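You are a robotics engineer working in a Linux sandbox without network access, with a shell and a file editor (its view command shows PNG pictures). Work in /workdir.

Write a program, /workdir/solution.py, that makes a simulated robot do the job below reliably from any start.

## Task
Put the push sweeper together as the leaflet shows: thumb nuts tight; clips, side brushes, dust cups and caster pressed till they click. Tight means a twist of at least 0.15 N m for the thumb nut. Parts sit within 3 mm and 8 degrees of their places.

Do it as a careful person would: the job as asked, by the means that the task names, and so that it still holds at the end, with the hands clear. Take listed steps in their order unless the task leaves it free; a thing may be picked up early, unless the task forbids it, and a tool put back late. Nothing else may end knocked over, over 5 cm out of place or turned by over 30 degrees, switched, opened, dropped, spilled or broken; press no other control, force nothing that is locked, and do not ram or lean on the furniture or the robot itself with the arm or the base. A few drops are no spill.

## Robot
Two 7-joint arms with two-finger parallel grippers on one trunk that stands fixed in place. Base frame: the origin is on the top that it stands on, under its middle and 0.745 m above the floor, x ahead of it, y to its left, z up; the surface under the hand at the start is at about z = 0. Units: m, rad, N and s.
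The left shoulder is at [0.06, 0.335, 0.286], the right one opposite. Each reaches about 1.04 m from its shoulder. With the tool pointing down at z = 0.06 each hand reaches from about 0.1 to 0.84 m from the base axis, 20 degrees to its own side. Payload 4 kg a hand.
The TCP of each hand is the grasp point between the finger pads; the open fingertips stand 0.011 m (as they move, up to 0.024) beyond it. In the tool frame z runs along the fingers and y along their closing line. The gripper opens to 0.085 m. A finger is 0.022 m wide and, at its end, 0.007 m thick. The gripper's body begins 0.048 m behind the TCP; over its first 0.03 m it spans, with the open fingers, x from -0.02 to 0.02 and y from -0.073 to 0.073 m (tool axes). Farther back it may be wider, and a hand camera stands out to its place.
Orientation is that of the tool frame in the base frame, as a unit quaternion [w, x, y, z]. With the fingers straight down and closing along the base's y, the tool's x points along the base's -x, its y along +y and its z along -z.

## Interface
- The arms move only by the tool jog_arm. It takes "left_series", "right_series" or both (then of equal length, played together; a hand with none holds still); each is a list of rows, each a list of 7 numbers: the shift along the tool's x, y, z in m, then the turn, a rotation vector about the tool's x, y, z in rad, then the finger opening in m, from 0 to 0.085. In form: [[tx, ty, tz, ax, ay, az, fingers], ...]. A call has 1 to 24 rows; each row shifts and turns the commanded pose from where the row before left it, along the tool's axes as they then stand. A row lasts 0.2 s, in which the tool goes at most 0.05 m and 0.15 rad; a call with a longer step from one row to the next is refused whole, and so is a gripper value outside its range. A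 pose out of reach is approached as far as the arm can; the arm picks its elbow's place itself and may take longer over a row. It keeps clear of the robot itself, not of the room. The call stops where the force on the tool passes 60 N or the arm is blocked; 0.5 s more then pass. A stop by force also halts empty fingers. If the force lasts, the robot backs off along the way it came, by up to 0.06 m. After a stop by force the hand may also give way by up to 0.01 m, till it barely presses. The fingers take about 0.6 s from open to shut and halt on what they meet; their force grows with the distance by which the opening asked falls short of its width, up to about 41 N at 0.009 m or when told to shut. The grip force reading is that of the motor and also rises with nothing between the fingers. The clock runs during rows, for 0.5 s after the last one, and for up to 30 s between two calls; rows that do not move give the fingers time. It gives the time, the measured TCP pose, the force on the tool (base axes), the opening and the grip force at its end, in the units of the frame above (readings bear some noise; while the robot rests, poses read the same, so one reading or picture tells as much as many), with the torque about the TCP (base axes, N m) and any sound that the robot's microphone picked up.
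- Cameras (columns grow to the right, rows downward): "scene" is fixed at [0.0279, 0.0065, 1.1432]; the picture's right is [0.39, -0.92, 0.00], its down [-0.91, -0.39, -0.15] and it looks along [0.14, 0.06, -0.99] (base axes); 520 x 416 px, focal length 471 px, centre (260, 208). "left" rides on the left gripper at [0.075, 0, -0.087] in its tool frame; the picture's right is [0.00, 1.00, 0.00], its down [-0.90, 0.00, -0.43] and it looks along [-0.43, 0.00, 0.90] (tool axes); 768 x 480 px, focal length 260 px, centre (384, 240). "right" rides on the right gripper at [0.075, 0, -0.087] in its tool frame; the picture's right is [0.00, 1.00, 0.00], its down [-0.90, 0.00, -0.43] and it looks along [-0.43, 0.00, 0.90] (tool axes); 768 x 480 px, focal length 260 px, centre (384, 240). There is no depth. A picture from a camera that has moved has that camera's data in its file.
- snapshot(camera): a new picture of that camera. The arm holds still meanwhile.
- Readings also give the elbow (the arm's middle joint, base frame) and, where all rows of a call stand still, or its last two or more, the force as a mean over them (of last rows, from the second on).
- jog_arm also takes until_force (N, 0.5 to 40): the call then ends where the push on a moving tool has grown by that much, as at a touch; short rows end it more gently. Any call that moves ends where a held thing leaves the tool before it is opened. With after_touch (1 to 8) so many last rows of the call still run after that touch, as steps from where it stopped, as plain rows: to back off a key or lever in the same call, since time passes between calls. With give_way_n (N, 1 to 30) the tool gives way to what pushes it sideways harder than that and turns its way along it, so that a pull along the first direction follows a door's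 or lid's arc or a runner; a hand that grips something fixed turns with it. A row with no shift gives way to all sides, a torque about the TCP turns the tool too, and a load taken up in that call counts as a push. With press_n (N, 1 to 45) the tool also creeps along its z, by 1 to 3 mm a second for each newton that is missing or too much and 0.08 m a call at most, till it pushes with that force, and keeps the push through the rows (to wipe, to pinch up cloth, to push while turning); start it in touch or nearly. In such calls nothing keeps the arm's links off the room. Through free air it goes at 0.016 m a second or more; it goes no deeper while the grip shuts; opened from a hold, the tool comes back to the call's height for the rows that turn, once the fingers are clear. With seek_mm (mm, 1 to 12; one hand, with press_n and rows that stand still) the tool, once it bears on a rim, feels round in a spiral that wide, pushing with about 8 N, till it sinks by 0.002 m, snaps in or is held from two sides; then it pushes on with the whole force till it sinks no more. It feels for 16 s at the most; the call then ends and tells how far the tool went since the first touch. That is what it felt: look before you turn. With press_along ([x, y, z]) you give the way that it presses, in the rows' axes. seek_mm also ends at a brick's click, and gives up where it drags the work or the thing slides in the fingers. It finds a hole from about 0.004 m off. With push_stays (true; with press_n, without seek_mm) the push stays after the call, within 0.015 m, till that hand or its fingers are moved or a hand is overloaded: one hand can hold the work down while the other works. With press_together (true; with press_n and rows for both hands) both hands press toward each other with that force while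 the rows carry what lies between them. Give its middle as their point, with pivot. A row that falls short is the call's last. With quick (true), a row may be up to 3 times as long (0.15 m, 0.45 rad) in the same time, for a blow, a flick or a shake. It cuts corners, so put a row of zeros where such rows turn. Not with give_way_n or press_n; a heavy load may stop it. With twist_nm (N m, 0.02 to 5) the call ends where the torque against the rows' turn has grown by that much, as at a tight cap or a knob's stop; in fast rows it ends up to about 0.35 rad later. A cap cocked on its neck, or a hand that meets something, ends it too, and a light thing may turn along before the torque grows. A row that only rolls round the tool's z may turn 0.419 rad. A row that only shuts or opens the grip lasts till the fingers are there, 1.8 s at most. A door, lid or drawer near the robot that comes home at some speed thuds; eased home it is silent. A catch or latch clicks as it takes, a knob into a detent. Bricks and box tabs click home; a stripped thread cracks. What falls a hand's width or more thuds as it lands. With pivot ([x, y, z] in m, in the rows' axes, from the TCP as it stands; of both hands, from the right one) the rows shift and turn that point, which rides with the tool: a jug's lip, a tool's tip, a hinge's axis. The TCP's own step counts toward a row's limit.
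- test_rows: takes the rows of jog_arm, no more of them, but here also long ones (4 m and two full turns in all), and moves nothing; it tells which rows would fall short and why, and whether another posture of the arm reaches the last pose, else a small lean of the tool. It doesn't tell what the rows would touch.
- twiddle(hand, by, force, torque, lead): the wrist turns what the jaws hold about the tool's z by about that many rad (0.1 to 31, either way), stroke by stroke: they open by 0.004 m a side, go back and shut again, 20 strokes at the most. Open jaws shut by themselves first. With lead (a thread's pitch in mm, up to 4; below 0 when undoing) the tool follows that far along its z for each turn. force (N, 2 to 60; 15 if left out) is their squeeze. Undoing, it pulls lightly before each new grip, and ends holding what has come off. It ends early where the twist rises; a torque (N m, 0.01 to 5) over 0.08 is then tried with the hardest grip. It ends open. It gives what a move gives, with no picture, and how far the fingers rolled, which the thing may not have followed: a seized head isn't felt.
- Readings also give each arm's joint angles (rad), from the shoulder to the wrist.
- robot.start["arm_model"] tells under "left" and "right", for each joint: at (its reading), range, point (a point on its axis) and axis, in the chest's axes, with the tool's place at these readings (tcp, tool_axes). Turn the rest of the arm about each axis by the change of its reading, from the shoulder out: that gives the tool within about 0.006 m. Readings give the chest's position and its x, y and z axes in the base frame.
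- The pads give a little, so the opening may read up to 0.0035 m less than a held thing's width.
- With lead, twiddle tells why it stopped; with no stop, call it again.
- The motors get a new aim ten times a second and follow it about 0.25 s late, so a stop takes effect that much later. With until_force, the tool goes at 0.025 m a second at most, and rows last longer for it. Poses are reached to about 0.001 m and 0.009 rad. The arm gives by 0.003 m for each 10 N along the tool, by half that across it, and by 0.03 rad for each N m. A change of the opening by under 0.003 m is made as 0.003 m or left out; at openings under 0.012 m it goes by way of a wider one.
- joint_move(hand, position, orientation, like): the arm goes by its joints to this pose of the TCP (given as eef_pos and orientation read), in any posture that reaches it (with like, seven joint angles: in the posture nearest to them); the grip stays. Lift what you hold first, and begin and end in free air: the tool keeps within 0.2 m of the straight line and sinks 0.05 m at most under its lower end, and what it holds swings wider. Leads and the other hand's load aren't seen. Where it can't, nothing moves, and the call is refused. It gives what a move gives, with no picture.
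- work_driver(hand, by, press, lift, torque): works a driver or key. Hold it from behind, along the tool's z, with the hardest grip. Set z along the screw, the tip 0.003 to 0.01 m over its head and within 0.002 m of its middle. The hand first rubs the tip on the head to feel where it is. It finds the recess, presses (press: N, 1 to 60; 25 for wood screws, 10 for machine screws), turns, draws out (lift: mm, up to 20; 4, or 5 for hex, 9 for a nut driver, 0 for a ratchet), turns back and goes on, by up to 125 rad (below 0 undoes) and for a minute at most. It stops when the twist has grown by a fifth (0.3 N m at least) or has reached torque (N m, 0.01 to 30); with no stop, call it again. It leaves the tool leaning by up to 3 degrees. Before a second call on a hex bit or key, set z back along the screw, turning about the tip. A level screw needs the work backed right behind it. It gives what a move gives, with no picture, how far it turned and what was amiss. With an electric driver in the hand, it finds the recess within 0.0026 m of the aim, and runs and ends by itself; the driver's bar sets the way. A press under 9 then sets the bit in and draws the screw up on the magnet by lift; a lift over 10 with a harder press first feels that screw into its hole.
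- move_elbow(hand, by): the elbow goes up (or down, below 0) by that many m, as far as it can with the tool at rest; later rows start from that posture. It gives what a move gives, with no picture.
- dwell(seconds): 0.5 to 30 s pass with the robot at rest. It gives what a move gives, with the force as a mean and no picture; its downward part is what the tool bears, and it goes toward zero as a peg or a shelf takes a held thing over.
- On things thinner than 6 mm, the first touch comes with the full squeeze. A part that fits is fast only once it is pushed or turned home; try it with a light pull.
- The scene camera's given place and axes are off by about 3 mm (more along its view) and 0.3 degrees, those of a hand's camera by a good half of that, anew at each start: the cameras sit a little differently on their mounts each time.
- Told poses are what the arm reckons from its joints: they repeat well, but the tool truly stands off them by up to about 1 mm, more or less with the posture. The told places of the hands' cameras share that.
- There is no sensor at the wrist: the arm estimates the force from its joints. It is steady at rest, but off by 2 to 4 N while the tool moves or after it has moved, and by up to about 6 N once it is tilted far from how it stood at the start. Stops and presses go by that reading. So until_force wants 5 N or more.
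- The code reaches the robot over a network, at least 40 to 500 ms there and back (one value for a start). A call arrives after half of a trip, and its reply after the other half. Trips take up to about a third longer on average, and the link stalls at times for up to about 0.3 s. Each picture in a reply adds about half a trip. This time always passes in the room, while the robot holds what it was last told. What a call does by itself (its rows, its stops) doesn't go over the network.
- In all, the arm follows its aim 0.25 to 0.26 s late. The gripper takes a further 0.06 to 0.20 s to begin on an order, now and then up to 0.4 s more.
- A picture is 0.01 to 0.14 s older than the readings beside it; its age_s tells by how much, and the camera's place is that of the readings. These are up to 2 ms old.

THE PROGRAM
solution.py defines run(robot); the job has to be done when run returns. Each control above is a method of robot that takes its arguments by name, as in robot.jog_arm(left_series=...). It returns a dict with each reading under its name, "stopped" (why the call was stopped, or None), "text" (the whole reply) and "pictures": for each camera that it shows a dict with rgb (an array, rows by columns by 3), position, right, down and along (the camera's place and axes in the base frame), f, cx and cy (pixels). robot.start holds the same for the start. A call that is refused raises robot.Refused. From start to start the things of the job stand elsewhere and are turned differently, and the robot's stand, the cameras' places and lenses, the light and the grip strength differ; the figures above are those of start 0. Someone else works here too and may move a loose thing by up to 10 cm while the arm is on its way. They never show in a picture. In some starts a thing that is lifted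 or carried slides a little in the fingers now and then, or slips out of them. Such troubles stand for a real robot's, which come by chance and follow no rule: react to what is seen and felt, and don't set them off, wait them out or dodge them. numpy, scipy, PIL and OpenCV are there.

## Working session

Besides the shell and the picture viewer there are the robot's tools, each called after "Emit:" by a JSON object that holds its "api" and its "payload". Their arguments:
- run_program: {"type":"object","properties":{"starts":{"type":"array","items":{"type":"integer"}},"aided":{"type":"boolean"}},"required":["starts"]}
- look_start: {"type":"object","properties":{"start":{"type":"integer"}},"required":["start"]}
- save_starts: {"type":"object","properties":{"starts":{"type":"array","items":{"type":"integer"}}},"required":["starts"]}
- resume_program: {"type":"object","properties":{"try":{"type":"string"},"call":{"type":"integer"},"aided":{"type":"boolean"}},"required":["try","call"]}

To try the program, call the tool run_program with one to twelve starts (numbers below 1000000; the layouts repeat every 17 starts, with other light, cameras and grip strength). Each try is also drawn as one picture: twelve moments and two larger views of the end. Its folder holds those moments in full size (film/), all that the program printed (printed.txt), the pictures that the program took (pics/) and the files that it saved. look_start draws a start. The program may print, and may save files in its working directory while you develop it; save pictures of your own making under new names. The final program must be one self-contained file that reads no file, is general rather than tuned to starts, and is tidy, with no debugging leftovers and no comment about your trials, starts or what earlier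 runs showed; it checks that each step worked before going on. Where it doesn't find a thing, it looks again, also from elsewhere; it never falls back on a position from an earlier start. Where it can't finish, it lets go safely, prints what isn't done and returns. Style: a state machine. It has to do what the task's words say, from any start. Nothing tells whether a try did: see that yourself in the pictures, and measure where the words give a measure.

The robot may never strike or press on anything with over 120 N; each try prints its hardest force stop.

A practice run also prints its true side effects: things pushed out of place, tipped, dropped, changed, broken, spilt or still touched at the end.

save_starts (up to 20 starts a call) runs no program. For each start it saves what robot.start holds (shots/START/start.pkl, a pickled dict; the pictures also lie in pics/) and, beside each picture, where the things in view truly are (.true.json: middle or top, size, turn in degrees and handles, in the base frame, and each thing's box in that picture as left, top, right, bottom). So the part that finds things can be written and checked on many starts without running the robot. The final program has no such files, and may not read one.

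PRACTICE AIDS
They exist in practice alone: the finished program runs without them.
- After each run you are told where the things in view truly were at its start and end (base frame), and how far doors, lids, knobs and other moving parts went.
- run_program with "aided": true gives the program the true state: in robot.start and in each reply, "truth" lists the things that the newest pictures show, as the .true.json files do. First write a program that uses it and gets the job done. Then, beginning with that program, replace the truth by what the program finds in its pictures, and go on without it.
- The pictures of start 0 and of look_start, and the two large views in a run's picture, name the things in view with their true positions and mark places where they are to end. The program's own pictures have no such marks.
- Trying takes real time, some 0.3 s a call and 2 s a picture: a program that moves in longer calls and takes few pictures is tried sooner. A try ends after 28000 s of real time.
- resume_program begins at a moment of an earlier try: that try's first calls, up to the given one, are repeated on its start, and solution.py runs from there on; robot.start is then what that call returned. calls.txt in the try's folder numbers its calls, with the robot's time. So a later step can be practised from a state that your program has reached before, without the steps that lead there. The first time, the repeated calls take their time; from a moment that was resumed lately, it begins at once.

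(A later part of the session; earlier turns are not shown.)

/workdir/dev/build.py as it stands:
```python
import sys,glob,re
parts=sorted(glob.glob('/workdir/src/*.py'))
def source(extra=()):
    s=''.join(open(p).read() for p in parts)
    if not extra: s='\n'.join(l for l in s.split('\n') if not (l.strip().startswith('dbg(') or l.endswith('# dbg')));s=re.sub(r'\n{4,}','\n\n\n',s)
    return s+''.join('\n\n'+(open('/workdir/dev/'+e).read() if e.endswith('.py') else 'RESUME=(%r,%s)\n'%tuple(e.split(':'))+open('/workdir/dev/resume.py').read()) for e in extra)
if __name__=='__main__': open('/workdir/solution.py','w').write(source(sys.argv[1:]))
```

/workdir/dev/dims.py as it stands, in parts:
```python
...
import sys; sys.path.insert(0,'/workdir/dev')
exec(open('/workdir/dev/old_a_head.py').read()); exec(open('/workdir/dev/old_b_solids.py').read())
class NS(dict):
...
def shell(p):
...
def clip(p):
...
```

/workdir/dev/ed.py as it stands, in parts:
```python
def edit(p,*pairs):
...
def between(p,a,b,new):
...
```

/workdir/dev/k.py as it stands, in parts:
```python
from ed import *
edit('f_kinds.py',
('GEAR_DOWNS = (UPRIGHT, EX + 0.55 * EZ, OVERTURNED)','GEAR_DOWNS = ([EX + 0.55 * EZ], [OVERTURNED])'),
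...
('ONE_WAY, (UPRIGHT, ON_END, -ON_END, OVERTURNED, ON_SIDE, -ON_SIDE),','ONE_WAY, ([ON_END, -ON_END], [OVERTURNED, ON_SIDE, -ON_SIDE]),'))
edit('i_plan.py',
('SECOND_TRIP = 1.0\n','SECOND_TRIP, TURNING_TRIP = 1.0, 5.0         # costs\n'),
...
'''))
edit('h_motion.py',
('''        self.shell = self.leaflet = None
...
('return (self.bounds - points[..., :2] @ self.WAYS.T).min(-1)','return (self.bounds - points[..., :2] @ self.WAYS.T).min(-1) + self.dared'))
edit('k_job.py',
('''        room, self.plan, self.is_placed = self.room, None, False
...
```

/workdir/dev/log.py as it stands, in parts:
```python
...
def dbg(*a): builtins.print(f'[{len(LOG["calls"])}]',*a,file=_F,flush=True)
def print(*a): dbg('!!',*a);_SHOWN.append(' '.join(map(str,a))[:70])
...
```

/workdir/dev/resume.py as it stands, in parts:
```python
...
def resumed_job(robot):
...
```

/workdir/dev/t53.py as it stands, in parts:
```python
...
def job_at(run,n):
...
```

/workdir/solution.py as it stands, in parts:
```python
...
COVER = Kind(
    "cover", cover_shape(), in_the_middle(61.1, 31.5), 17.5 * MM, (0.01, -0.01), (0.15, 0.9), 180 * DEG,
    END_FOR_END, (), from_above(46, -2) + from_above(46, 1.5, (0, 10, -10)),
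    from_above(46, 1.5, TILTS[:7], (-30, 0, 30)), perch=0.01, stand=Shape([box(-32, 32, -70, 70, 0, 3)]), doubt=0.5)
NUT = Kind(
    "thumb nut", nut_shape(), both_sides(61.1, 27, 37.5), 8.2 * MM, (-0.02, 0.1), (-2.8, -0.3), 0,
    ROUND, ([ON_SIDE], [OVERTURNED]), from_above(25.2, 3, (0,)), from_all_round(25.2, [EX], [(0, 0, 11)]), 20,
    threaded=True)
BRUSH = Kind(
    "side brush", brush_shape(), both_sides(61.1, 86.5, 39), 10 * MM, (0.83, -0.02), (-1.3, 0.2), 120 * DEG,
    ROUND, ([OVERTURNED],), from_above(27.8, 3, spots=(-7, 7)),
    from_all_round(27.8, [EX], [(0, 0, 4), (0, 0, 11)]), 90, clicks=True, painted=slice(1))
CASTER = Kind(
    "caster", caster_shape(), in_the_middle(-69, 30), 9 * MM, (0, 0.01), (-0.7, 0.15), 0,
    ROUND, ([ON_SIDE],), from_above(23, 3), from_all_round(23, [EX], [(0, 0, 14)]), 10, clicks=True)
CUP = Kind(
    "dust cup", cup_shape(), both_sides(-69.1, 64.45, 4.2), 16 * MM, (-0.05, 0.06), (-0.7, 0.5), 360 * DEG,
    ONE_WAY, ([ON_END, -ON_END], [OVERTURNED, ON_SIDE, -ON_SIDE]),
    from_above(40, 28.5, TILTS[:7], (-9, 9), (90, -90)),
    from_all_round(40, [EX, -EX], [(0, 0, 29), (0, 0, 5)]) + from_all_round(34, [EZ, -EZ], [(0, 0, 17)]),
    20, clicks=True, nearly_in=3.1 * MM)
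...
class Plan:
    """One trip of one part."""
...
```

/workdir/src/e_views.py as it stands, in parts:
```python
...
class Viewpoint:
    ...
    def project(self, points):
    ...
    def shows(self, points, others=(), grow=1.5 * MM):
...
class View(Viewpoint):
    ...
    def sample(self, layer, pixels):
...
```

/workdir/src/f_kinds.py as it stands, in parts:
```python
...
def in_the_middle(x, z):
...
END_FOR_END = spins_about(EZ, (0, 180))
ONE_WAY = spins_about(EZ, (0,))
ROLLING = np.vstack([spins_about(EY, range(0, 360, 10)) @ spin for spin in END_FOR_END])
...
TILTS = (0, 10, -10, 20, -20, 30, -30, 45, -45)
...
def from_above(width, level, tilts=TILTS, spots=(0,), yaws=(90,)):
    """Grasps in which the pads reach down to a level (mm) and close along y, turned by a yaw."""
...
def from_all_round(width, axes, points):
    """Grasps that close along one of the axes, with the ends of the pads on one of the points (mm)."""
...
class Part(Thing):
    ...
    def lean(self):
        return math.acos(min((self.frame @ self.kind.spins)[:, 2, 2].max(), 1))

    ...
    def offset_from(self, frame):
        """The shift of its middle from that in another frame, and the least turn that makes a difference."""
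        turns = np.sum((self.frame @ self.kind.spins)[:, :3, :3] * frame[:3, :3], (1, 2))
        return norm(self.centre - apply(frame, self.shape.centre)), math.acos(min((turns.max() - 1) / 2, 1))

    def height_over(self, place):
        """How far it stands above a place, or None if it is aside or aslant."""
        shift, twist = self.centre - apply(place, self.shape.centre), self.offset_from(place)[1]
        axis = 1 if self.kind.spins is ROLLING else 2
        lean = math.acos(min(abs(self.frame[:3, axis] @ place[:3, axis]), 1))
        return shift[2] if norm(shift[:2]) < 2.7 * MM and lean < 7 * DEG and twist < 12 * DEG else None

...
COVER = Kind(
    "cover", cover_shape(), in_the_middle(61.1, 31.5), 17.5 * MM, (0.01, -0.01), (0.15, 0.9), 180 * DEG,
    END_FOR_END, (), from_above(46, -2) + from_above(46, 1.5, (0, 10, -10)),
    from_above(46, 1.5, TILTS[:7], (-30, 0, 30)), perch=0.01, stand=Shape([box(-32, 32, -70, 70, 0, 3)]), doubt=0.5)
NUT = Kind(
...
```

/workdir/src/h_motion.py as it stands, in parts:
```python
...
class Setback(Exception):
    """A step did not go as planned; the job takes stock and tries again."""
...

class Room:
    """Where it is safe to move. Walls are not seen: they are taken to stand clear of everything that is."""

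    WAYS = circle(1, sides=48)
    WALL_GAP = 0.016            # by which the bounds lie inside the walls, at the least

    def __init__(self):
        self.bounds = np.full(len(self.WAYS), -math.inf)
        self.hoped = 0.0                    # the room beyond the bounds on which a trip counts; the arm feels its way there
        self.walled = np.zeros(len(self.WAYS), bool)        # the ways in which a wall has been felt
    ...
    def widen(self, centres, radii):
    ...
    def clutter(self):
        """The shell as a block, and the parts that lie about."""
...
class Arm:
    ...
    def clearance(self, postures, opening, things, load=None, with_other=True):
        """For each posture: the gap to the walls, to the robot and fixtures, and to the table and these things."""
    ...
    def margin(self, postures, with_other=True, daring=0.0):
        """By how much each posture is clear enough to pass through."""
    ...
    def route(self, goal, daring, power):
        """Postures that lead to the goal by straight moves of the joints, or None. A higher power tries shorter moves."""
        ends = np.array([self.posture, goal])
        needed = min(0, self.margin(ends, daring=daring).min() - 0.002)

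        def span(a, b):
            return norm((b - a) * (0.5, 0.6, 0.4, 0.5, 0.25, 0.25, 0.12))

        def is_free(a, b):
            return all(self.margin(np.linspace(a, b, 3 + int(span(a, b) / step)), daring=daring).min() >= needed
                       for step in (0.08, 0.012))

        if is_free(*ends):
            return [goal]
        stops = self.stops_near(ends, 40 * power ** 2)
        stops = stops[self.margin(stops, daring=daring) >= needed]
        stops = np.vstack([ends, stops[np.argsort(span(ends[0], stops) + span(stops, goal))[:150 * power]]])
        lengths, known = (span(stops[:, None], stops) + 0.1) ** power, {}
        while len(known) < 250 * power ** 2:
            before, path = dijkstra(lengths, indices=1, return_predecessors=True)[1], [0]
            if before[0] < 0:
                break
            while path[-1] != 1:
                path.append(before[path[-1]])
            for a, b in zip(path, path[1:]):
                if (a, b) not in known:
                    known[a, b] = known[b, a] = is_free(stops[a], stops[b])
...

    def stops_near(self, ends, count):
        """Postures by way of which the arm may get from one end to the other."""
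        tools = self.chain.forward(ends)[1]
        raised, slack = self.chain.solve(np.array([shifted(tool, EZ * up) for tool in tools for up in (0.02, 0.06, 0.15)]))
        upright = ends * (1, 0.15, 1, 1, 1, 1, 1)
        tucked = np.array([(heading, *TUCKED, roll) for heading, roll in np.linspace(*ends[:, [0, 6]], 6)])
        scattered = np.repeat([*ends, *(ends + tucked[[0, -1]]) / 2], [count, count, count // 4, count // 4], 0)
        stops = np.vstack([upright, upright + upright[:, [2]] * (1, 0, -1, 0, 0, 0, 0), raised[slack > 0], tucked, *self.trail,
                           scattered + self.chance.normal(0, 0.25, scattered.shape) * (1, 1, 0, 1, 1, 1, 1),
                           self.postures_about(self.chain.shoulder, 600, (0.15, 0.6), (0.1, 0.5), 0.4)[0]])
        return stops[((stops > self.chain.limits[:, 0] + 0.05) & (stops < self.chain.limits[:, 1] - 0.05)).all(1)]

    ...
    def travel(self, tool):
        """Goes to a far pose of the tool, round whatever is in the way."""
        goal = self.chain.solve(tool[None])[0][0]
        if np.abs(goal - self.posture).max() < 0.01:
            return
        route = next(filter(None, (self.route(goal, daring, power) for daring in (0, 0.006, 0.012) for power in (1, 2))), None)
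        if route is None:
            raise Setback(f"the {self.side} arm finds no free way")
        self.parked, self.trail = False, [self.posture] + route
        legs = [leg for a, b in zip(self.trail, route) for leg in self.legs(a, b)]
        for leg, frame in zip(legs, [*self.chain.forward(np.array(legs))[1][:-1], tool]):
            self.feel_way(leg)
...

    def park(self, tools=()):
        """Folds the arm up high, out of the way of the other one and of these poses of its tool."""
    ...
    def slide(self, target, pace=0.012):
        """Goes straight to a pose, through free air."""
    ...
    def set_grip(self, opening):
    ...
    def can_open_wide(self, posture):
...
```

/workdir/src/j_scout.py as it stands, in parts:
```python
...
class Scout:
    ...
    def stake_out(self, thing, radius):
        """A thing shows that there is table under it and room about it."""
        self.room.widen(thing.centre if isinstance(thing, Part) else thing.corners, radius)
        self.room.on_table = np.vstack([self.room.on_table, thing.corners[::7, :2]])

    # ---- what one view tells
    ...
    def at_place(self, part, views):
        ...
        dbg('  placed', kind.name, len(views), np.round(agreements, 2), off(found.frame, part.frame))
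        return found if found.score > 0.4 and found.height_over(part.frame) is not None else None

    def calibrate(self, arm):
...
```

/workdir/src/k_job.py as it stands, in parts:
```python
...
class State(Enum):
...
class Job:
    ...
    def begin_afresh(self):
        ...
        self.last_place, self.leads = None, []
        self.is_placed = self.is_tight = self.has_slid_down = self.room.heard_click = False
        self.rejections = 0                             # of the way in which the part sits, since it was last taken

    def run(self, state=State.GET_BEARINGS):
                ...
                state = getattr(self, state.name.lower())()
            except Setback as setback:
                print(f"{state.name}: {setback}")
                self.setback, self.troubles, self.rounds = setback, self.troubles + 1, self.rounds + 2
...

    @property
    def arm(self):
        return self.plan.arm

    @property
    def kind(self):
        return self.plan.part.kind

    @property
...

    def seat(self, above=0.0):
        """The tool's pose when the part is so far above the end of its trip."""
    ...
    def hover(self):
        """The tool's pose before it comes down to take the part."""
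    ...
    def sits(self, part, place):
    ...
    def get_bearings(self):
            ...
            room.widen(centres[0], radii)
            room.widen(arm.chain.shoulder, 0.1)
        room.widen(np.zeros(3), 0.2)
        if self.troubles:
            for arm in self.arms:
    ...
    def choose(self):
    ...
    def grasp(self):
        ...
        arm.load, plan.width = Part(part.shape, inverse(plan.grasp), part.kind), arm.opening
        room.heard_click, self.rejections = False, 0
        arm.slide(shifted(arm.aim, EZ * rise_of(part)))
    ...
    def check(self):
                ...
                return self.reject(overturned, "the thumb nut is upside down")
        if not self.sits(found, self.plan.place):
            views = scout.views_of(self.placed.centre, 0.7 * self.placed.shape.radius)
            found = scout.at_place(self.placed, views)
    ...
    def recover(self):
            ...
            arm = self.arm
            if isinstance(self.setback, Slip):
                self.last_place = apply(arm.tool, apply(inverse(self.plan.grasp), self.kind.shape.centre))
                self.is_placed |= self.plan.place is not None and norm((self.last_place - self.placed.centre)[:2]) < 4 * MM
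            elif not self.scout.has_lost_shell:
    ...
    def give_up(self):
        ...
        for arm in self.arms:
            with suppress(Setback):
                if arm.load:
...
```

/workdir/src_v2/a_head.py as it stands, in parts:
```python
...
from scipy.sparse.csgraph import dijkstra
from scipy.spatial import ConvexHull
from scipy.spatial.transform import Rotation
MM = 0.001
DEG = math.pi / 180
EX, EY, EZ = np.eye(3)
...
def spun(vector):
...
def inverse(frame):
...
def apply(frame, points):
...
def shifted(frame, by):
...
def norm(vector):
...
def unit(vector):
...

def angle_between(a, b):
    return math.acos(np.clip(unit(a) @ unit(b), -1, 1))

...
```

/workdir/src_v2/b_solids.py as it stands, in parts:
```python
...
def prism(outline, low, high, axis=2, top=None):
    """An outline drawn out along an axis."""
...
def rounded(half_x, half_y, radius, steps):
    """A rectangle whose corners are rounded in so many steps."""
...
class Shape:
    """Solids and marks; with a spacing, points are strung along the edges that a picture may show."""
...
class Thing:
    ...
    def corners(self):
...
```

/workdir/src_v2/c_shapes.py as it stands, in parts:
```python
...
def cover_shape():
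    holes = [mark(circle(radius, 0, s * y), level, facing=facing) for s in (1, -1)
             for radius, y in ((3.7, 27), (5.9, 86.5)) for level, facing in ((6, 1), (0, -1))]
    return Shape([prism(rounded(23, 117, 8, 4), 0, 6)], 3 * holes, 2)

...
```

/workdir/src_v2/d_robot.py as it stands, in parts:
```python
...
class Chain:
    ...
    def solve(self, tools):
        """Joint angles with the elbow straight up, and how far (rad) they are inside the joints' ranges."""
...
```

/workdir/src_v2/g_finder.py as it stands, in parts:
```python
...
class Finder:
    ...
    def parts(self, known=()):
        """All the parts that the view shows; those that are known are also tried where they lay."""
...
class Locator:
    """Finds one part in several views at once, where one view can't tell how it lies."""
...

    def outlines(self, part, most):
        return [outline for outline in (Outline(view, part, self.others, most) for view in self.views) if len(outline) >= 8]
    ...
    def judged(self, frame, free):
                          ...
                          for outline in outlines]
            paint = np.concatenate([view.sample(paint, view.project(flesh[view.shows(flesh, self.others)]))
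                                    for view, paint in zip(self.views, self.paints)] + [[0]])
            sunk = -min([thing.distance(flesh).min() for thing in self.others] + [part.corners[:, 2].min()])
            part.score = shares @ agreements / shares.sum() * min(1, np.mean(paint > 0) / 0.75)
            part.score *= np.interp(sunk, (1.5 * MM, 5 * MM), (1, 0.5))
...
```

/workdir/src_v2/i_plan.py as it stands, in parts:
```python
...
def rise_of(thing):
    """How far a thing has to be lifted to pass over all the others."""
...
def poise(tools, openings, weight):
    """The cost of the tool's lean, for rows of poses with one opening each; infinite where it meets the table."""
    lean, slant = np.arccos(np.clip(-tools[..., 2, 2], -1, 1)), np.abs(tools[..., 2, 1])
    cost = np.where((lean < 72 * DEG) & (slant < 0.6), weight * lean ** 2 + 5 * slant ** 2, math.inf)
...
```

```bash
cd /workdir/dev; cat ed.py; grep -n "acos" ../src/*.py | cut -c1-170; cat > e7.py <<'E'
from ed import *
edit('a_head.py',
("def angle_between(a, b):\n    return math.acos(np.clip(unit(a) @ unit(b), -1, 1))",
 "def arc(cosine):\n    return np.arccos(np.clip(cosine, -1, 1))\n\n\ndef angle_between(a, b):\n    return arc(unit(a) @ unit(b))"))
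edit('c_shapes.py',
("for level, facing in ((6, 1), (0, -1))]\n    return Shape([prism(rounded(23, 117, 8, 4), 0, 6)], 3 * holes, 2)",
 "for level, facing in ((3, 1), (-3, -1))]\n    return Shape([prism(rounded(23, 117, 8, 4), -3, 3)], 3 * holes, 2)"))
edit('f_kinds.py',
("math.acos(min((self.frame @ self.kind.spins)[:, 2, 2].max(), 1))","arc((self.frame @ self.kind.spins)[:, 2, 2].max())"),
("math.acos(min((turns.max() - 1) / 2, 1))","arc((turns.max() - 1) / 2)"),
("math.acos(min(abs(self.frame[:3, axis] @ place[:3, axis]), 1))","arc(abs(self.frame[:3, axis] @ place[:3, axis]))"),
("ONE_WAY = ","EITHER_FACE = np.vstack([END_FOR_END, END_FOR_END @ spun(EY * math.pi)])\nONE_WAY = "),
('''in_the_middle(61.1, 31.5), 17.5 * MM, (0.01, -0.01), (0.15, 0.9), 180 * DEG,
    END_FOR_END, (), from_above(46, -2) + from_above(46, 1.5, (0, 10, -10)),
    from_above(46, 1.5, TILTS[:7], (-30, 0, 30)), perch=0.01, stand=''',
'''in_the_middle(61.1, 34.5), 17.5 * MM, (0.01, -0.01), (0.15, 0.9), 180 * DEG,
    EITHER_FACE, (), from_above(46, -5) + from_above(46, -1.5, (0, 10, -10)),
    from_above(46, -1.5, TILTS[:7], (-30, 0, 30)) + from_all_round(6, [EZ], [(12, y, 0) for y in (-10, 10)]),
    70, perch=0.013, stand='''),
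('''    @property
    def trust(self):''','''    @property
    def is_at_table_height(self):
        """It has been seen from places so far apart that it can't be something on the floor in line with them."""
        return len(self.eyes) > 1 and self.score > 0.6 and norm(np.ptp(self.eyes, axis=0)) > 0.12

    @property
    def trust(self):'''))
edit('g_finder.py',
('''    def outlines(self, part, most):''','''    def colouring(self, part):
        """For each point of the part that is in sight: whether it has the part's colour."""
        flesh = apply(part.frame, self.flesh)
        return np.concatenate([view.sample(paint, view.project(flesh[view.shows(flesh, self.others)])) > 0
                               for view, paint in zip(self.views, self.paints)] + [[False]])

    def outlines(self, part, most):'''),
('''            paint = np.concatenate([view.sample(paint, view.project(flesh[view.shows(flesh, self.others)]))
                                    for view, paint in zip(self.views, self.paints)] + [[0]])
''',''),
("min(1, np.mean(paint > 0) / 0.75)","min(1, self.colouring(part).mean() / 0.75)"))
edit('i_plan.py',("np.arccos(np.clip(-tools[..., 2, 2], -1, 1))","arc(-tools[..., 2, 2])"))
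edit('j_scout.py',
('''        """A thing shows that there is table under it and room about it."""
        self.room.widen(thing.centre if isinstance(thing, Part) else thing.corners, radius)
        self.room.on_table = np.vstack([self.room.on_table, thing.corners[::7, :2]])
''','''        """A thing shows that there is room about it and table under it."""
        room, is_part = self.room, isinstance(thing, Part)
        room.widen(thing.centre if is_part else thing.corners, radius)
        if not is_part or thing.is_at_table_height:
            room.on_table = np.vstack([room.on_table, thing.corners[::7, :2]])
'''),
('''        return found if found.score > 0.4 and found.height_over(part.frame) is not None else None
''','''        colouring = Locator(kind, views, hiding).colouring(found)
        dbg('  colour', len(colouring), round(colouring.mean(), 2))
        least = 0.4 if len(colouring) < 15 or colouring.mean() > 0.25 else 0.7
        return found if found.score > least and found.height_over(part.frame) is not None else None
'''))
edit('h_motion.py',
('''class Room:
''','''MISHAPS = (Setback, ArithmeticError, LookupError, ValueError, QhullError, cv2.error)     # with those of the reckoning


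class Room:
'''))
edit('a_head.py',("from scipy.spatial import ConvexHull","from scipy.spatial import ConvexHull, QhullError"))
edit('k_job.py',
("            except Setback as setback:\n                print","            except MISHAPS as setback:\n                dbg(__import__('traceback').format_exc()) if not isinstance(setback, Setback) else 0\n                print"),
('''            room.widen(arm.chain.shoulder, 0.1)
''','''            room.widen(arm.chain.shoulder, 0.1)
            room.on_table = np.vstack([room.on_table, arm.chain.shoulder[:2]])
'''),
('''        if not self.sits(found, self.plan.place):
            views =''','''        if self.has_fallen or not self.sits(found, self.plan.place):
            views ='''),
("        self.is_placed = self.is_tight = self.has_slid_down = self.room.heard_click = False","        self.is_placed = self.is_tight = self.has_slid_down = self.has_fallen = self.room.heard_click = False"),
("        room.heard_click, self.rejections = False, 0","        room.heard_click, self.has_fallen, self.rejections = False, False, 0"),
("            if isinstance(self.setback, Slip):\n","            if isinstance(self.setback, Slip):\n                self.has_fallen = True\n"),
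)
import re
s=open('../src/k_job.py').read().replace('suppress(Setback)','suppress(*MISHAPS)');open('../src/k_job.py','w').write(s)
E
python e7.py; python -c "import scipy;print(scipy.__version__);from scipy.spatial import QhullError"; cd ..; grep -n -B12 -A25 "finds no free way" runs/026_start108/log.txt | cut -c1-200 | head -90
```

```text
def edit(p,*pairs):
    p='/workdir/src/'+p;s=open(p).read()
    for a,b in pairs:
        assert s.count(a)==1,(p,a,s.count(a));s=s.replace(a,b)
    open(p,'w').write(s)
def between(p,a,b,new):
    p='/workdir/src/'+p;s=open(p).read();assert s.count(a)==1,(a,s.count(a));i=s.index(a);j=s.index(b,i) if b else len(s)
    open(p,'w').write(s[:i]+new+s[j:])
../src/a_head.py:83:    return math.acos(np.clip(unit(a) @ unit(b), -1, 1))
../src/f_kinds.py:135:        return math.acos(min((self.frame @ self.kind.spins)[:, 2, 2].max(), 1))
../src/f_kinds.py:148:        return norm(self.centre - apply(frame, self.shape.centre)), math.acos(min((turns.max() - 1) / 2, 1))
../src/f_kinds.py:154:        lean = math.acos(min(abs(self.frame[:3, axis] @ place[:3, axis]), 1))
../src/k_job.py:175:        dbg('PLAN', kind.name, self.plan.arm.side, round(self.plan.cost, 2), 'staged' if self.plan.place is None else self.plan.place[:3, 3], self.pla
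1.16.1
448-[818]   felt 77 0.2 1.3 0.0026
449-[819]   felt 90 0.6 0.9 0.0025
450-[820]   felt 104 0.2 1.3 0.0026
451-[821]   felt 118 0.5 0.7 0.0025
452-[822]   felt 133 0.5 0.7 0.0026
453-[823]   felt 148 0.8 1.2 0.0025
454-[825]   notice ['thumb n0.94']
455-[825]   seen 0.94 True [ 1.23 -0.13 -0.  ] [ 0.   0.  -0.2]
456-[825] GRASP 1329.2
457-[827]   close 0.93 [ 0.12  0.16 -0.09] [0.  0.  1.4]
458-[836]   width 24.8 missed [ 0.21 -0.16  0.36] [ 0.1  0.2 -0.2] [ 0.9  0.5 -0.8]
459-[837] SET_ASIDE 1342.2
460:[837] !! SET_ASIDE: the left arm finds no free way
461-[837] RECOVER 1342.2
462-[838] SET_ASIDE 1355.9
463:[838] !! SET_ASIDE: the left arm finds no free way
464-[838] RECOVER 1355.9
465-[839] SET_ASIDE 1367.7
466:[839] !! SET_ASIDE: the left arm finds no free way
467-[839] RECOVER 1367.7
468-[840] SET_ASIDE 1380.5
469:[840] !! SET_ASIDE: the left arm finds no free way
470-[840] RECOVER 1380.5
471-[841] SET_ASIDE 1393.6
472:[841] !! SET_ASIDE: the left arm finds no free way
473-[841] RECOVER 1393.6
474-[842] SET_ASIDE 1410.1
475:[842] !! SET_ASIDE: the left arm finds no free way
476-[842] RECOVER 1410.1
477-[843] SET_ASIDE 1423.7
478-[844]   felt 0 0.6 0.3 0.0032
479-[845]   felt 9 0.4 1.3 0.0025
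480-[846]   felt 18 0.5 0.2 0.0027
481-[847]   felt 27 0.5 0.9 0.0028
482-[848]   felt 36 0.9 0.6 0.0028
483-[849]   felt 45 0.6 1.2 0.0028
484-[850]   felt 54 0.5 0.7 0.0028
485-[851]   felt 63 0.5 1.0 0.0028
486-[852]   felt 72 0.4 0.9 0.0028
487-[853]   felt 81 0.4 0.9 0.0028
488-[854]   felt 90 0.4 0.7 0.0028
489-[855]   felt 99 0.1 0.7 0.0028
490-[856]   felt 108 0.3 0.7 0.0028
491-[857]   felt 117 0.5 0.7 0.0028
492-[858]   felt 123 0.8 1.5 0.0027
493-[859]   felt 128 0.4 0.5 0.0028
494-[862]   felt 111 0.5 1.8 0.0026
495-[863]   felt 123 0.3 0.8 0.0027
496-[864]   felt 135 0.6 0.6 0.0027
497-[869]   load 0.78 0.79 [0.  0.  0.3] 0.9 24.5 
498-[869]   missed thumb nut [0.192 0.242 0.008] 0.03
499-[869]   notice ['caster0.64^']
500-[878]   notice ['dust cu0.89', 'thumb n0.87', 'caster0.67^']
```

```bash
cd /workdir; grep -n -B8 -A3 "\[81[0-9]\] *felt" runs/026_start108/log.txt | grep -v felt | cut -c1-200 | head -20; cat > dev/t68.py <<'E'
from t53 import *
run='026_start108';log=pickle.load(open(f'/workdir/runs/{run}/log.pkl','rb'))
for n in range(800,870):
    c,a,r=log['calls'][n]
    if c=='joint_move': print(n+1,a['hand'],np.round(a['like'],2),np.round(a['position'],3))
    elif n in(836,842): print(n+1,c,np.round(r['left_joint angles'],2),np.round(r['left_eef_pos'],3))
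E
cd dev; python t68.py
```

```text
801 left [ 2.4   0.52 -0.02  1.8   0.56  1.4   0.49] [-0.06   0.01   0.211]
802 left [ 2.4   0.52 -0.02  1.79  0.57  1.41  0.49] [-0.06   0.009  0.213]
803 left [ 2.41  0.53 -0.02  1.78  0.57  1.43  0.48] [-0.06   0.008  0.215]
804 left [ 2.41  0.53 -0.02  1.77  0.57  1.44  0.48] [-0.06   0.007  0.217]
805 left [ 2.41  0.54 -0.01  1.76  0.57  1.45  0.47] [-0.061  0.007  0.219]
806 left [ 2.41  0.54 -0.01  1.75  0.57  1.47  0.47] [-0.061  0.006  0.221]
807 left [ 2.41  0.55 -0.01  1.74  0.57  1.48  0.46] [-0.061  0.005  0.223]
808 left [ 2.42  0.55 -0.01  1.73  0.57  1.49  0.46] [-0.062  0.005  0.225]
809 left [ 2.42  0.56 -0.    1.72  0.57  1.51  0.45] [-0.062  0.004  0.228]
810 left [ 2.42  0.56 -0.    1.71  0.57  1.52  0.45] [-0.063  0.003  0.23 ]
811 left [ 2.42  0.57 -0.    1.7   0.57  1.53  0.44] [-0.063  0.003  0.232]
812 left [2.42 0.57 0.   1.7  0.57 1.54 0.44] [-0.063  0.003  0.232]
813 left [ 2.39  0.58 -0.04  1.7   0.56  1.51  0.44] [-0.07   0.001  0.22 ]
814 left [ 2.39  0.59 -0.03  1.69  0.55  1.48  0.45] [-0.076 -0.001  0.21 ]
815 left [ 2.39  0.61 -0.03  1.69  0.53  1.46  0.46] [-0.082 -0.002  0.2  ]
816 left [ 2.39  0.62 -0.03  1.68  0.52  1.43  0.47] [-0.088 -0.004  0.19 ]
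817 left [ 2.39  0.63 -0.02  1.68  0.5   1.4   0.48] [-0.094 -0.005  0.18 ]
818 left [ 2.38  0.65 -0.02  1.67  0.49  1.38  0.48] [-0.101 -0.007  0.17 ]
819 left [ 2.38  0.66 -0.02  1.66  0.47  1.35  0.49] [-0.108 -0.008  0.159]
820 left [ 2.38  0.67 -0.01  1.66  0.45  1.32  0.5 ] [-0.115 -0.01   0.149]
821 left [ 2.38  0.69 -0.01  1.65  0.44  1.29  0.51] [-0.122 -0.012  0.138]
822 left [ 2.37  0.7  -0.01  1.65  0.42  1.26  0.53] [-0.13  -0.014  0.127]
823 left [ 2.37  0.72 -0.    1.64  0.4   1.22  0.54] [-0.138 -0.016  0.115]
824 left [2.37 0.74 0.   1.63 0.38 1.19 0.55] [-0.145 -0.019  0.105]
837 jog_arm [ 2.35  0.74 -0.02  1.63  0.39  1.21  0.53] [-0.142 -0.019  0.105]
843 jog_arm [ 2.35  0.74 -0.02  1.63  0.39  1.21  0.53] [-0.143 -0.019  0.105]
844 left [ 2.35  0.74 -0.02  1.63  0.39  1.21  0.53] [-0.142 -0.018  0.105]
845 left [ 2.35  0.74 -0.02  1.62  0.38  1.19  0.56] [-0.15  -0.019  0.102]
846 left [ 2.36  0.74 -0.02  1.62  0.37  1.18  0.58] [-0.157 -0.02   0.1  ]
847 left [ 2.36  0.75 -0.02  1.61  0.36  1.17  0.6 ] [-0.165 -0.021  0.097]
848 left [ 2.37  0.75 -0.02  1.6   0.36  1.15  0.62] [-0.173 -0.022  0.095]
849 left [ 2.37  0.75 -0.02  1.6   0.35  1.14  0.65] [-0.181 -0.022  0.093]
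850 left [ 2.38  0.75 -0.02  1.59  0.34  1.13  0.67] [-0.188 -0.023  0.091]
851 left [ 2.38  0.76 -0.02  1.59  0.33  1.11  0.69] [-0.196 -0.024  0.089]
852 left [ 2.38  0.76 -0.02  1.58  0.32  1.1   0.71] [-0.204 -0.024  0.087]
853 left [ 2.39  0.76 -0.02  1.57  0.31  1.09  0.74] [-0.212 -0.025  0.085]
854 left [ 2.39  0.76 -0.02  1.57  0.3   1.07  0.76] [-0.22  -0.026  0.083]
855 left [ 2.4   0.76 -0.02  1.56  0.3   1.06  0.78] [-0.228 -0.026  0.082]
856 left [ 2.4   0.77 -0.02  1.56  0.29  1.05  0.8 ] [-0.236 -0.027  0.08 ]
857 left [ 2.41  0.77 -0.02  1.55  0.28  1.04  0.83] [-0.244 -0.027  0.079]
858 left [ 2.41  0.77 -0.02  1.55  0.27  1.03  0.84] [-0.249 -0.028  0.078]
859 left [ 2.41  0.77 -0.02  1.54  0.27  1.02  0.85] [-0.254 -0.028  0.077]
860 left [ 2.41  0.77 -0.02  1.54  0.27  1.02  0.86] [-0.255 -0.028  0.077]
861 left [ 2.39  0.65 -0.02  1.89  0.23  1.21  0.95] [-0.091  0.109  0.113]
862 left [ 2.47  0.8  -0.03  2.08  0.3   1.01  1.  ] [-0.045  0.162  0.051]
863 left [ 2.48  0.81 -0.03  2.1   0.3   0.99  1.01] [-0.039  0.168  0.045]
864 left [ 2.5   0.83 -0.02  2.12  0.31  0.97  1.02] [-0.033  0.174  0.041]
865 left [ 2.5   0.84 -0.02  2.12  0.31  0.96  1.02] [-0.03   0.176  0.039]
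866 left [ 2.49  0.3  -0.01  2.24  0.21  1.34  0.41] [0.019 0.222 0.203]
867 left [ 1.92  0.18 -0.01  2.28  0.04  1.21  0.66] [0.027 0.216 0.189]
868 left [ 0.78  0.58  0.    2.   -0.43  1.   -0.46] [0.187 0.05  0.105]
```

```bash
cd /workdir/dev; sed -i 's/range(800,870)/range(765,802)/' t68.py; python t68.py | awk 'NR<8 || NR%6==0'; grep -n "PLAN thumb" ../runs/026_start108/log.txt; for r in ../runs/0{1[5-9],2}*_start{6,23,40,57,74,91,108}; do [ -f $r/log.txt ] && echo $r $(grep -c "finds no free way" $r/log.txt) $(grep -c "!!" $r/log.txt) $(tail -1 $r/log.txt | cut -c1-60); done
```

```text
766 left [ 2.36  0.26 -0.04  2.15  0.35  1.11  0.61] [-0.034  0.116  0.18 ]
767 left [ 2.37  0.28 -0.03  2.14  0.37  1.1   0.61] [-0.037  0.107  0.179]
768 left [ 2.37  0.29 -0.03  2.13  0.4   1.09  0.61] [-0.04   0.098  0.177]
769 left [ 2.37  0.31 -0.02  2.12  0.42  1.08  0.62] [-0.042  0.089  0.175]
770 left [ 2.38  0.32 -0.02  2.11  0.44  1.07  0.62] [-0.045  0.08   0.173]
771 left [ 2.38  0.33 -0.02  2.1   0.45  1.07  0.63] [-0.048  0.073  0.172]
772 left [ 2.39  0.34 -0.01  2.09  0.47  1.06  0.63] [-0.05   0.066  0.171]
777 left [ 2.34  0.39 -0.07  2.05  0.55  1.06  0.61] [-0.059  0.039  0.168]
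783 left [ 2.36  0.43 -0.06  1.98  0.55  1.16  0.58] [-0.058  0.03   0.179]
789 left [ 2.37  0.46 -0.05  1.92  0.56  1.24  0.55] [-0.058  0.022  0.189]
795 left [ 2.39  0.49 -0.03  1.86  0.56  1.32  0.52] [-0.058  0.015  0.2  ]
801 left [ 2.4   0.52 -0.02  1.8   0.56  1.4   0.49] [-0.06   0.01   0.211]
332:[515] PLAN thumb nut right 0.35 [ 0.061 -0.027  0.037] [ 0.567 -0.421  0.008] w 25.2 lean 0 0
389:[755] PLAN thumb nut left 5.07 staged [-0.137 -0.019  0.008] w 25.2 lean 30 30
504:[885] PLAN thumb nut right 0.43 [0.061 0.027 0.037] [0.18  0.05  0.008] w 25.2 lean 0 0
../runs/021_start57 5 35 [4195] !! not done: thumb nut (1), side brush (2), caster (1
../runs/023_start74 8 14 [1597] !! the sweeper is put together
../runs/024_start91 1 2 [1401] !! the sweeper is put together
../runs/026_start108 6 8 [1365] !! the sweeper is put together
```

```bash
cd /workdir/dev; grep -n "PLAN thumb nut left" ../runs/023_start74/log.txt ../runs/024_start91/log.txt ../runs/021_start57/log.txt | cut -c1-150 | head; cat > t69.py <<'E'
from t53 import *
import lib
lib.dbg=lambda *a:0
for run,n in [a.split(':') for a in sys.argv[2:]]:
  for seed in range(int(sys.argv[1])):
    job=job_at(run,int(n));room=job.room
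    for a in job.arms: a.chance=np.random.default_rng(seed)
    for p in room.loose: p.studied=p.is_sure
    s=State.CHOOSE
    while s is State.CHOOSE: s=job.choose()
    p=job.plan;arm=job.arm;hover=job.hover();arm.other.park([hover,job.seat(0.05)])
    if not arm.can_open_wide(arm.chain.solve(hover[None])[0][0]): arm.set_grip(p.width+2*p.play)
    out=[];t=time.time()
    def go(T):
        for k in range(4):
            try: arm.travel(T);return k
            except Setback as e: pass
        return 'X'
    out.append(go(hover));t1=time.time()-t
    if out[0]!='X':
        arm.grip=p.width;arm.slide(p.part.frame@p.grasp);room.parts.remove(p.part);arm.load=Part(p.part.shape,inverse(p.grasp),p.part.kind);arm.slide(shifted(arm.aim,EZ*rise_of(p.part)))
        tr=[arm.posture]+arm.trail[::-1]
        m=[round(1000*arm.margin(np.linspace(a,b,40)).min(),1) for a,b in zip(tr,tr[1:])]
        arm.other.park([arm.tool,job.seat(0.05)]);t=time.time()
        out.append(go(job.seat(rise_of(job.placed))))
        print(run,seed,out,round(t1),round(time.time()-t),'margins back',[float(x) for x in m],round(1000*arm.margin(tr[0][None])[0],1))
    else: print(run,seed,out)
E
timeout 550 python t69.py 3 026_start108:755
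```

```text
../runs/023_start74/log.txt:394:[736] PLAN thumb nut left 5.0 staged [-0.138 -0.018  0.008] w 25.2 lean 30 30
../runs/024_start91/log.txt:368:[709] PLAN thumb nut left 5.32 staged [-0.135 -0.02   0.008] w 25.2 lean 30 30
026_start108 0 [0, 0] 1 8 margins back [-1.0, -17.2, -11.5, -13.8, -15.9] -1.0
026_start108 1 [0, 2] 1 29 margins back [-2.5, -2.8, -17.7, -12.3, -8.5, 2.5, -15.9] -2.5
026_start108 2 [0, 0] 7 10 margins back [-2.5, -9.1, -11.8, -7.5, -11.5, -11.5, 19.2, -0.7, -15.9] -2.5
```

```bash
cd /workdir/dev; cat > e8.py <<'E'
from ed import *
edit('h_motion.py',
('''        stops = np.vstack([ends, stops[np.argsort(span(ends[0], stops) + span(stops, goal))[:150 * power]]])
        lengths, known = (span(stops[:, None], stops) + 0.1) ** power, {}
''','''        stops = stops[np.argsort(span(ends[0], stops) + span(stops, goal))[:150 * power]]
        stops = np.vstack([ends, *self.trail[::-1], stops])
        lengths, known = (span(stops[:, None], stops) + 0.1) ** power, {}
        way_back = [0, *range(2, 2 + len(self.trail))] * (power > 1)
        lengths[way_back[:-1], way_back[1:]] = lengths[way_back[1:], way_back[:-1]] = 0.001
'''),
('''A higher power tries shorter moves."""''','''A higher power tries shorter
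        moves, and first of all the way by which the arm came."""'''),
('''raised[slack > 0], tucked, *self.trail,
''','''raised[slack > 0], tucked,
'''))
E
python e8.py; timeout 570 python t69.py 4 026_start108:755 023_start74:736
```

```text
026_start108 0 [0, 0] 1 8 margins back [-1.0, -17.2, -11.5, -13.8, -15.9] -1.0
026_start108 1 [0, 2] 1 28 margins back [-2.5, -2.8, -17.7, -12.3, -8.5, 2.5, -15.9] -2.5
026_start108 2 [0, 0] 6 7 margins back [-2.5, -9.1, -11.8, -7.5, -11.5, -11.5, 19.2, -0.7, -15.9] -2.5
026_start108 3 [0, 0] 1 8 margins back [-1.4, -21.5, -16.6, -16.3, -15.6, -15.9] -1.0
023_start74 0 [0, 0] 1 9 margins back [-1.2, -16.8, -11.9, -13.1, -13.3, -14.4] -1.0
023_start74 1 [1, 2] 9 28 margins back [-1.2, -1.2, -27.1, -9.6, -11.9, -11.9, -16.4] -0.5
023_start74 2 [1, 0] 10 10 margins back [-1.2, -26.4, -16.4, -16.6, -11.2, 0.6, -14.9] -1.0
023_start74 3 [0, 0] 6 9 margins back [-1.2, -3.6, -8.3, -8.3, -15.8, -15.8, -7.3, -14.5] -1.2
```

```bash
cd /workdir/dev; python - <<'E'
s=open('t69.py').read()
s=s.replace("m=[round(1000*arm.margin(np.linspace(a,b,40)).min(),1) for a,b in zip(tr,tr[1:])]","""m=[]
        for a,b in zip(tr,tr[1:]): print('   ',b.round(2),[round(1000*float(c.min()),1) for c in arm.clearance(np.linspace(a,b,40),arm.opening,room.clutter(),arm.load)],[round(1000*float(c.min()),1) for c in arm.clearance(np.linspace(a,b,40),arm.opening,room.clutter())])
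        continue""")
open('t70.py','w').write(s)
E
timeout 500 python t70.py 2 026_start108:755 023_start74:736
```

```text
    [2.37 0.74 0.   1.63 0.38 1.19 0.54] [-1.0, 15.7, 73.9] [-1.0, 17.0, 76.6]
    [2.46 0.53 0.   1.78 0.53 1.28 0.62] [-11.5, -2.2, 73.9] [-11.5, -1.6, 76.6]
    [2.35 0.47 0.   1.94 0.13 1.2  0.56] [-11.5, 13.8, 115.6] [-11.5, 13.8, 117.0]
    [2.09 0.01 0.   2.17 0.07 1.2  0.24] [26.9, 1.2, 121.6] [26.9, 1.2, 122.5]
    [ 0.26 -0.15 -0.    1.38  0.    1.92  0.  ] [-15.9, 1.3, 159.9] [-15.9, 1.3, 166.6]
    [2.37 0.74 0.   1.63 0.38 1.19 0.54] [-2.5, 15.7, 73.9] [-2.5, 17.0, 76.6]
    [2.38 0.71 0.   1.61 0.37 1.24 0.56] [-2.8, 15.7, 73.9] [-2.8, 17.0, 76.6]
    [2.43 0.56 0.   1.78 0.75 0.79 0.78] [-2.7, -2.7, 93.9] [-2.7, -2.7, 96.5]
    [2.23 0.17 0.   2.05 0.02 1.01 0.94] [2.3, 2.7, 123.0] [2.3, 2.7, 123.0]
    [ 1.79 -0.07 -0.    2.31  0.21  1.11  0.64] [2.5, 6.5, 140.2] [2.5, 6.5, 147.0]
    [ 1.73 -0.02  0.    2.16  0.28  1.08  0.39] [2.5, 23.1, 140.9] [2.5, 23.1, 142.1]
    [ 0.26 -0.15 -0.    1.38  0.    1.92  0.  ] [-15.9, 9.9, 146.6] [-15.9, 9.9, 150.9]
    [2.37 0.74 0.   1.63 0.38 1.2  0.54] [-1.2, 14.5, 73.8] [-1.2, 14.5, 78.2]
    [2.46 0.52 0.   1.79 0.53 1.28 0.62] [-11.9, -1.8, 73.8] [-11.9, -1.5, 78.2]
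    [ 2.26  0.34  0.    2.11  0.08  1.4  -0.03] [-11.9, 11.4, 123.5] [-11.9, 11.4, 127.5]
    [2.15 0.13 0.   2.11 0.22 1.35 0.53] [46.8, 1.9, 145.5] [46.8, 1.9, 147.9]
    [1.65 0.01 0.   2.25 0.01 1.14 0.04] [34.2, 1.7, 138.9] [34.2, 1.7, 146.3]
    [ 0.27 -0.16  0.01  1.38  0.    1.92  0.  ] [-14.4, 23.4, 138.9] [-14.4, 23.4, 146.3]
    [2.37 0.74 0.   1.63 0.38 1.2  0.54] [-1.2, 14.5, 73.8] [-1.2, 14.5, 78.2]
    [2.4  0.66 0.   1.7  0.53 1.07 0.61] [-1.2, 14.5, 73.8] [-1.2, 14.5, 78.2]
    [2.48 0.47 0.   2.04 0.44 1.26 0.25] [-9.6, -12.1, 93.3] [-9.6, -6.9, 96.2]
    [2.29 0.2  0.   2.11 0.02 0.87 0.41] [-9.6, 24.9, 109.4] [-9.6, 24.9, 110.9]
    [ 2.05  0.11  0.    2.14 -0.02  1.22  0.51] [37.9, 3.1, 142.8] [37.9, 3.1, 142.8]
    [ 1.87 -0.04  0.    2.41  0.64  0.97  0.11] [18.9, 3.1, 118.6] [18.9, 3.1, 120.9]
    [ 0.27 -0.16  0.01  1.38  0.    1.92  0.  ] [-16.4, 27.6, 120.9] [-16.4, 27.6, 120.9]
```

```bash
cd /workdir/dev; cat > e9.py <<'E'
from ed import *
edit('h_motion.py',
('''        stops = stops[np.argsort(span(ends[0], stops) + span(stops, goal))[:150 * power]]
        stops = np.vstack([ends, *self.trail[::-1], stops])
        lengths, known = (span(stops[:, None], stops) + 0.1) ** power, {}
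        way_back = [0, *range(2, 2 + len(self.trail))] * (power > 1)
        lengths[way_back[:-1], way_back[1:]] = lengths[way_back[1:], way_back[:-1]] = 0.001
''','''        stops = np.vstack([ends, stops[np.argsort(span(ends[0], stops) + span(stops, goal))[:150 * power]]])
        lengths, known = (span(stops[:, None], stops) + 0.1) ** power, {}
'''),
('''A higher power tries shorter
        moves, and first of all the way by which the arm came."""''','''A higher power tries shorter moves."""'''),
('''raised[slack > 0], tucked,
''','''raised[slack > 0], tucked, *self.trail,
'''),
('''    def stops_near(self''','''    def routes(self, goal):
        """Attempts at a route: with wide margins, then with narrow ones, then through space that has yet to be felt."""
        for beyond, daring in ((0, 0), (0, 0.006), (0, 0.012), (0.03, 0.012), (0.06, 0.012), (0.06, 0.012)):
            self.room.hoped = np.maximum(self.room.hoped, beyond * ~self.room.walled)
            yield from (self.route(goal, daring, power) for power in (1, 2))

    def stops_near(self'''),
('''next(filter(None, (self.route(goal, daring, power) for daring in (0, 0.006, 0.012) for power in (1, 2))), None)''','next(filter(None, self.routes(goal)), None)'))
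E
python e9.py; sed -i 's/print(run,seed,out,round(t1),round(time.time()-t),.*/print(run,seed,out,round(t1),round(time.time()-t),np.max(room.hoped).round(3),job.robot.n,np.min(room.hoped).round(3))/' t69.py; timeout 570 python t69.py 6 026_start108:755 023_start74:736
```

```text
026_start108 0 [0, 0] 1 10 0.015 24 0.0
026_start108 1 [0, 0] 1 13 0.03 18 0.03
026_start108 2 [0, 0] 7 9 0.015 31 0.0
026_start108 3 [0, 0] 1 10 0.015 25 0.0
026_start108 4 [0, 0] 6 8 0.015 27 0.0
026_start108 5 [0, 0] 1 10 0.03 32 0.03
023_start74 0 [0, 0] 1 9 0.015 15 0.0
023_start74 1 [0, 0] 8 8 0.03 56 0.03
023_start74 2 [0, 0] 8 8 0.03 36 0.03
023_start74 3 [0, 0] 6 10 0.03 41 0.03
023_start74 4 [0, 0] 8 6 0.03 79 0.03
023_start74 5 [0, 0] 2 10 0.03 30 0.03
```

```bash
cd /workdir/dev; cat > e10.py <<'E'
from ed import *
between('h_motion.py','    def routes(self','    def stops_near(self','''    def find_route(self, goal):
        """Tries with wide margins, then with narrow ones, then through space that has yet to be felt."""
        room, hoped = self.room, self.room.hoped
        for beyond, daring in ((0, 0), (0, 0.006), (0, 0.012), (0.03, 0.012), (0.06, 0.012)):
            room.hoped = np.maximum(hoped, beyond * ~room.walled)
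            route = self.route(goal, daring, 1) or self.route(goal, daring, 2)
            room.hoped = hoped
            if route:
                return route
        raise Setback(f"the {self.side} arm finds no free way")

''')
edit('h_motion.py',('''        route = next(filter(None, self.routes(goal)), None)
        if route is None:
            raise Setback(f"the {self.side} arm finds no free way")
''','''        route = self.find_route(goal)
'''))
E
python e10.py; cd ..; python dev/build.py log.py 026_start87:711; cat dev/build.py; grep -n "^71[0-6]" runs/026_start87/calls.txt | cut -c1-160
```

```text
import sys,glob,re
parts=sorted(glob.glob('/workdir/src/*.py'))
def source(extra=()):
    s=''.join(open(p).read() for p in parts)
    if not extra: s='\n'.join(l for l in s.split('\n') if not (l.strip().startswith('dbg(') or l.endswith('# dbg')));s=re.sub(r'\n{4,}','\n\n\n',s)
    return s+''.join('\n\n'+(open('/workdir/dev/'+e).read() if e.endswith('.py') else 'RESUME=(%r,%s)\n'%tuple(e.split(':'))+open('/workdir/dev/resume.py').read()) for e in extra)
if __name__=='__main__': open('/workdir/solution.py','w').write(source(sys.argv[1:]))
710:710 1238.9 s jog_arm
711:711 1240.7 s jog_arm
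712:712 1242.5 s joint_move
713:713 1243.7 s jog_arm
714:714 1245.1 s jog_arm
715:715 1246.3 s jog_arm
716:716 1246.4 s snapshot
```

```bash
cd /workdir; cat > dev/x_cov.py <<'E'
def _run(robot):
    job=resumed_job(robot); arm=job.arms[0]
    place=job.room.open_places[COVER][0]
    part=Part(COVER.shape, job.room.shell.frame@place, COVER)
    job.plan=Plan(arm, part, COVER.grasps.frames[0], 0.046, place, 0, place); job.is_placed=job.has_fallen=True
    for k in (NUT,BRUSH,CASTER,CUP): job.room.open_places[k]=[]
    job.run(State.CHECK)
E
python dev/build.py log.py 026_start87:715 x_cov.py; python -c "import ast;ast.parse(open('solution.py').read())"
```

```text
(no output)
```

Emit:
{"api": "resume_program", "payload": {"try": "026_start87", "call": 715}}

```text
start 87: the program ran to its end; ended at 2214 s after 262 calls; force stops 0; side effects: none; picture: runs/027_start87/film.png
truly, at the start (base frame, m): sweeper shell middle [0.304, 0.146, 0.023], turned -90.0 degrees; small gear middle [0.223, 0.365, 0.01], turned 45.0 degrees; middle gear middle [0.091, 0.426, 0.01], turned 21.0 degrees; large gear middle [0.385, 0.355, 0.019], turned -36.0 degrees; sweeper wheel middle [0.451, -0.195, 0.033], turned -90.0 degrees; small gear middle [0.526, -0.184, 0.01], turned -30.0 degrees; middle gear middle [0.28, -0.225, 0.01], turned -85.0 degrees; large gear middle [0.14, -0.016, 0.019], turned -170.0 degrees; sweeper wheel middle [0.449, -0.248, 0.033], turned -90.0 degrees; brush roller middle [0.451, -0.089, 0.033], turned -90.0 degrees; lint comb middle [0.071, 0.509, 0.019], turned -5.0 degrees; gear cover middle [0.45, 0.143, 0.013], turned -89.0 degrees; axle clip middle [0.449, 0.351, 0.008], turned 79.0 degrees; dust cup middle [0.288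, 0.543, 0.017], turned 169.0 degrees; thumb nut middle [0.514, 0.413, 0.008], turned 85.0 degrees; side brush middle [0.481, 0.572, 0.009], turned -2.0 degrees
truly, at the end (base frame, m): sweeper shell middle [0.303, 0.147, 0.023], turned -90.0 degrees; small gear middle [0.308, 0.237, 0.021], turned -89.0 degrees; middle gear middle [0.331, 0.223, 0.021], turned -68.0 degrees; large gear middle [0.363, 0.234, 0.03], turned -114.0 degrees; sweeper wheel middle [0.284, 0.035, 0.031], turned -90.0 degrees; small gear middle [0.309, 0.057, 0.021], turned -11.0 degrees; middle gear middle [0.332, 0.071, 0.021], turned -100.0 degrees; large gear middle [0.364, 0.061, 0.03], turned 140.0 degrees; sweeper wheel middle [0.284, 0.259, 0.031], turned -89.0 degrees; brush roller middle [0.284, 0.147, 0.031], turned 90.0 degrees; lint comb middle [0.318, 0.147, 0.023], turned -90.0 degrees; gear cover middle [0.388, 0.149, 0.027], turned -90.0 degrees; axle clip middle [0.284, 0.062, 0.037], turned 90.0 degrees; dust cup middle [0.288, 0.543, 0.017], turned 169.0 degrees; thumb nut middle [0.514, 0.413, 0.008], turned 85.0 degrees; side brush middle [0.481, 0.572, 0.009], turned -2.0 degrees
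3 msgs: the cover doesn't sit in its place | SEARCH: there is no room to take a look | not done: cover (1) cpu 291
```

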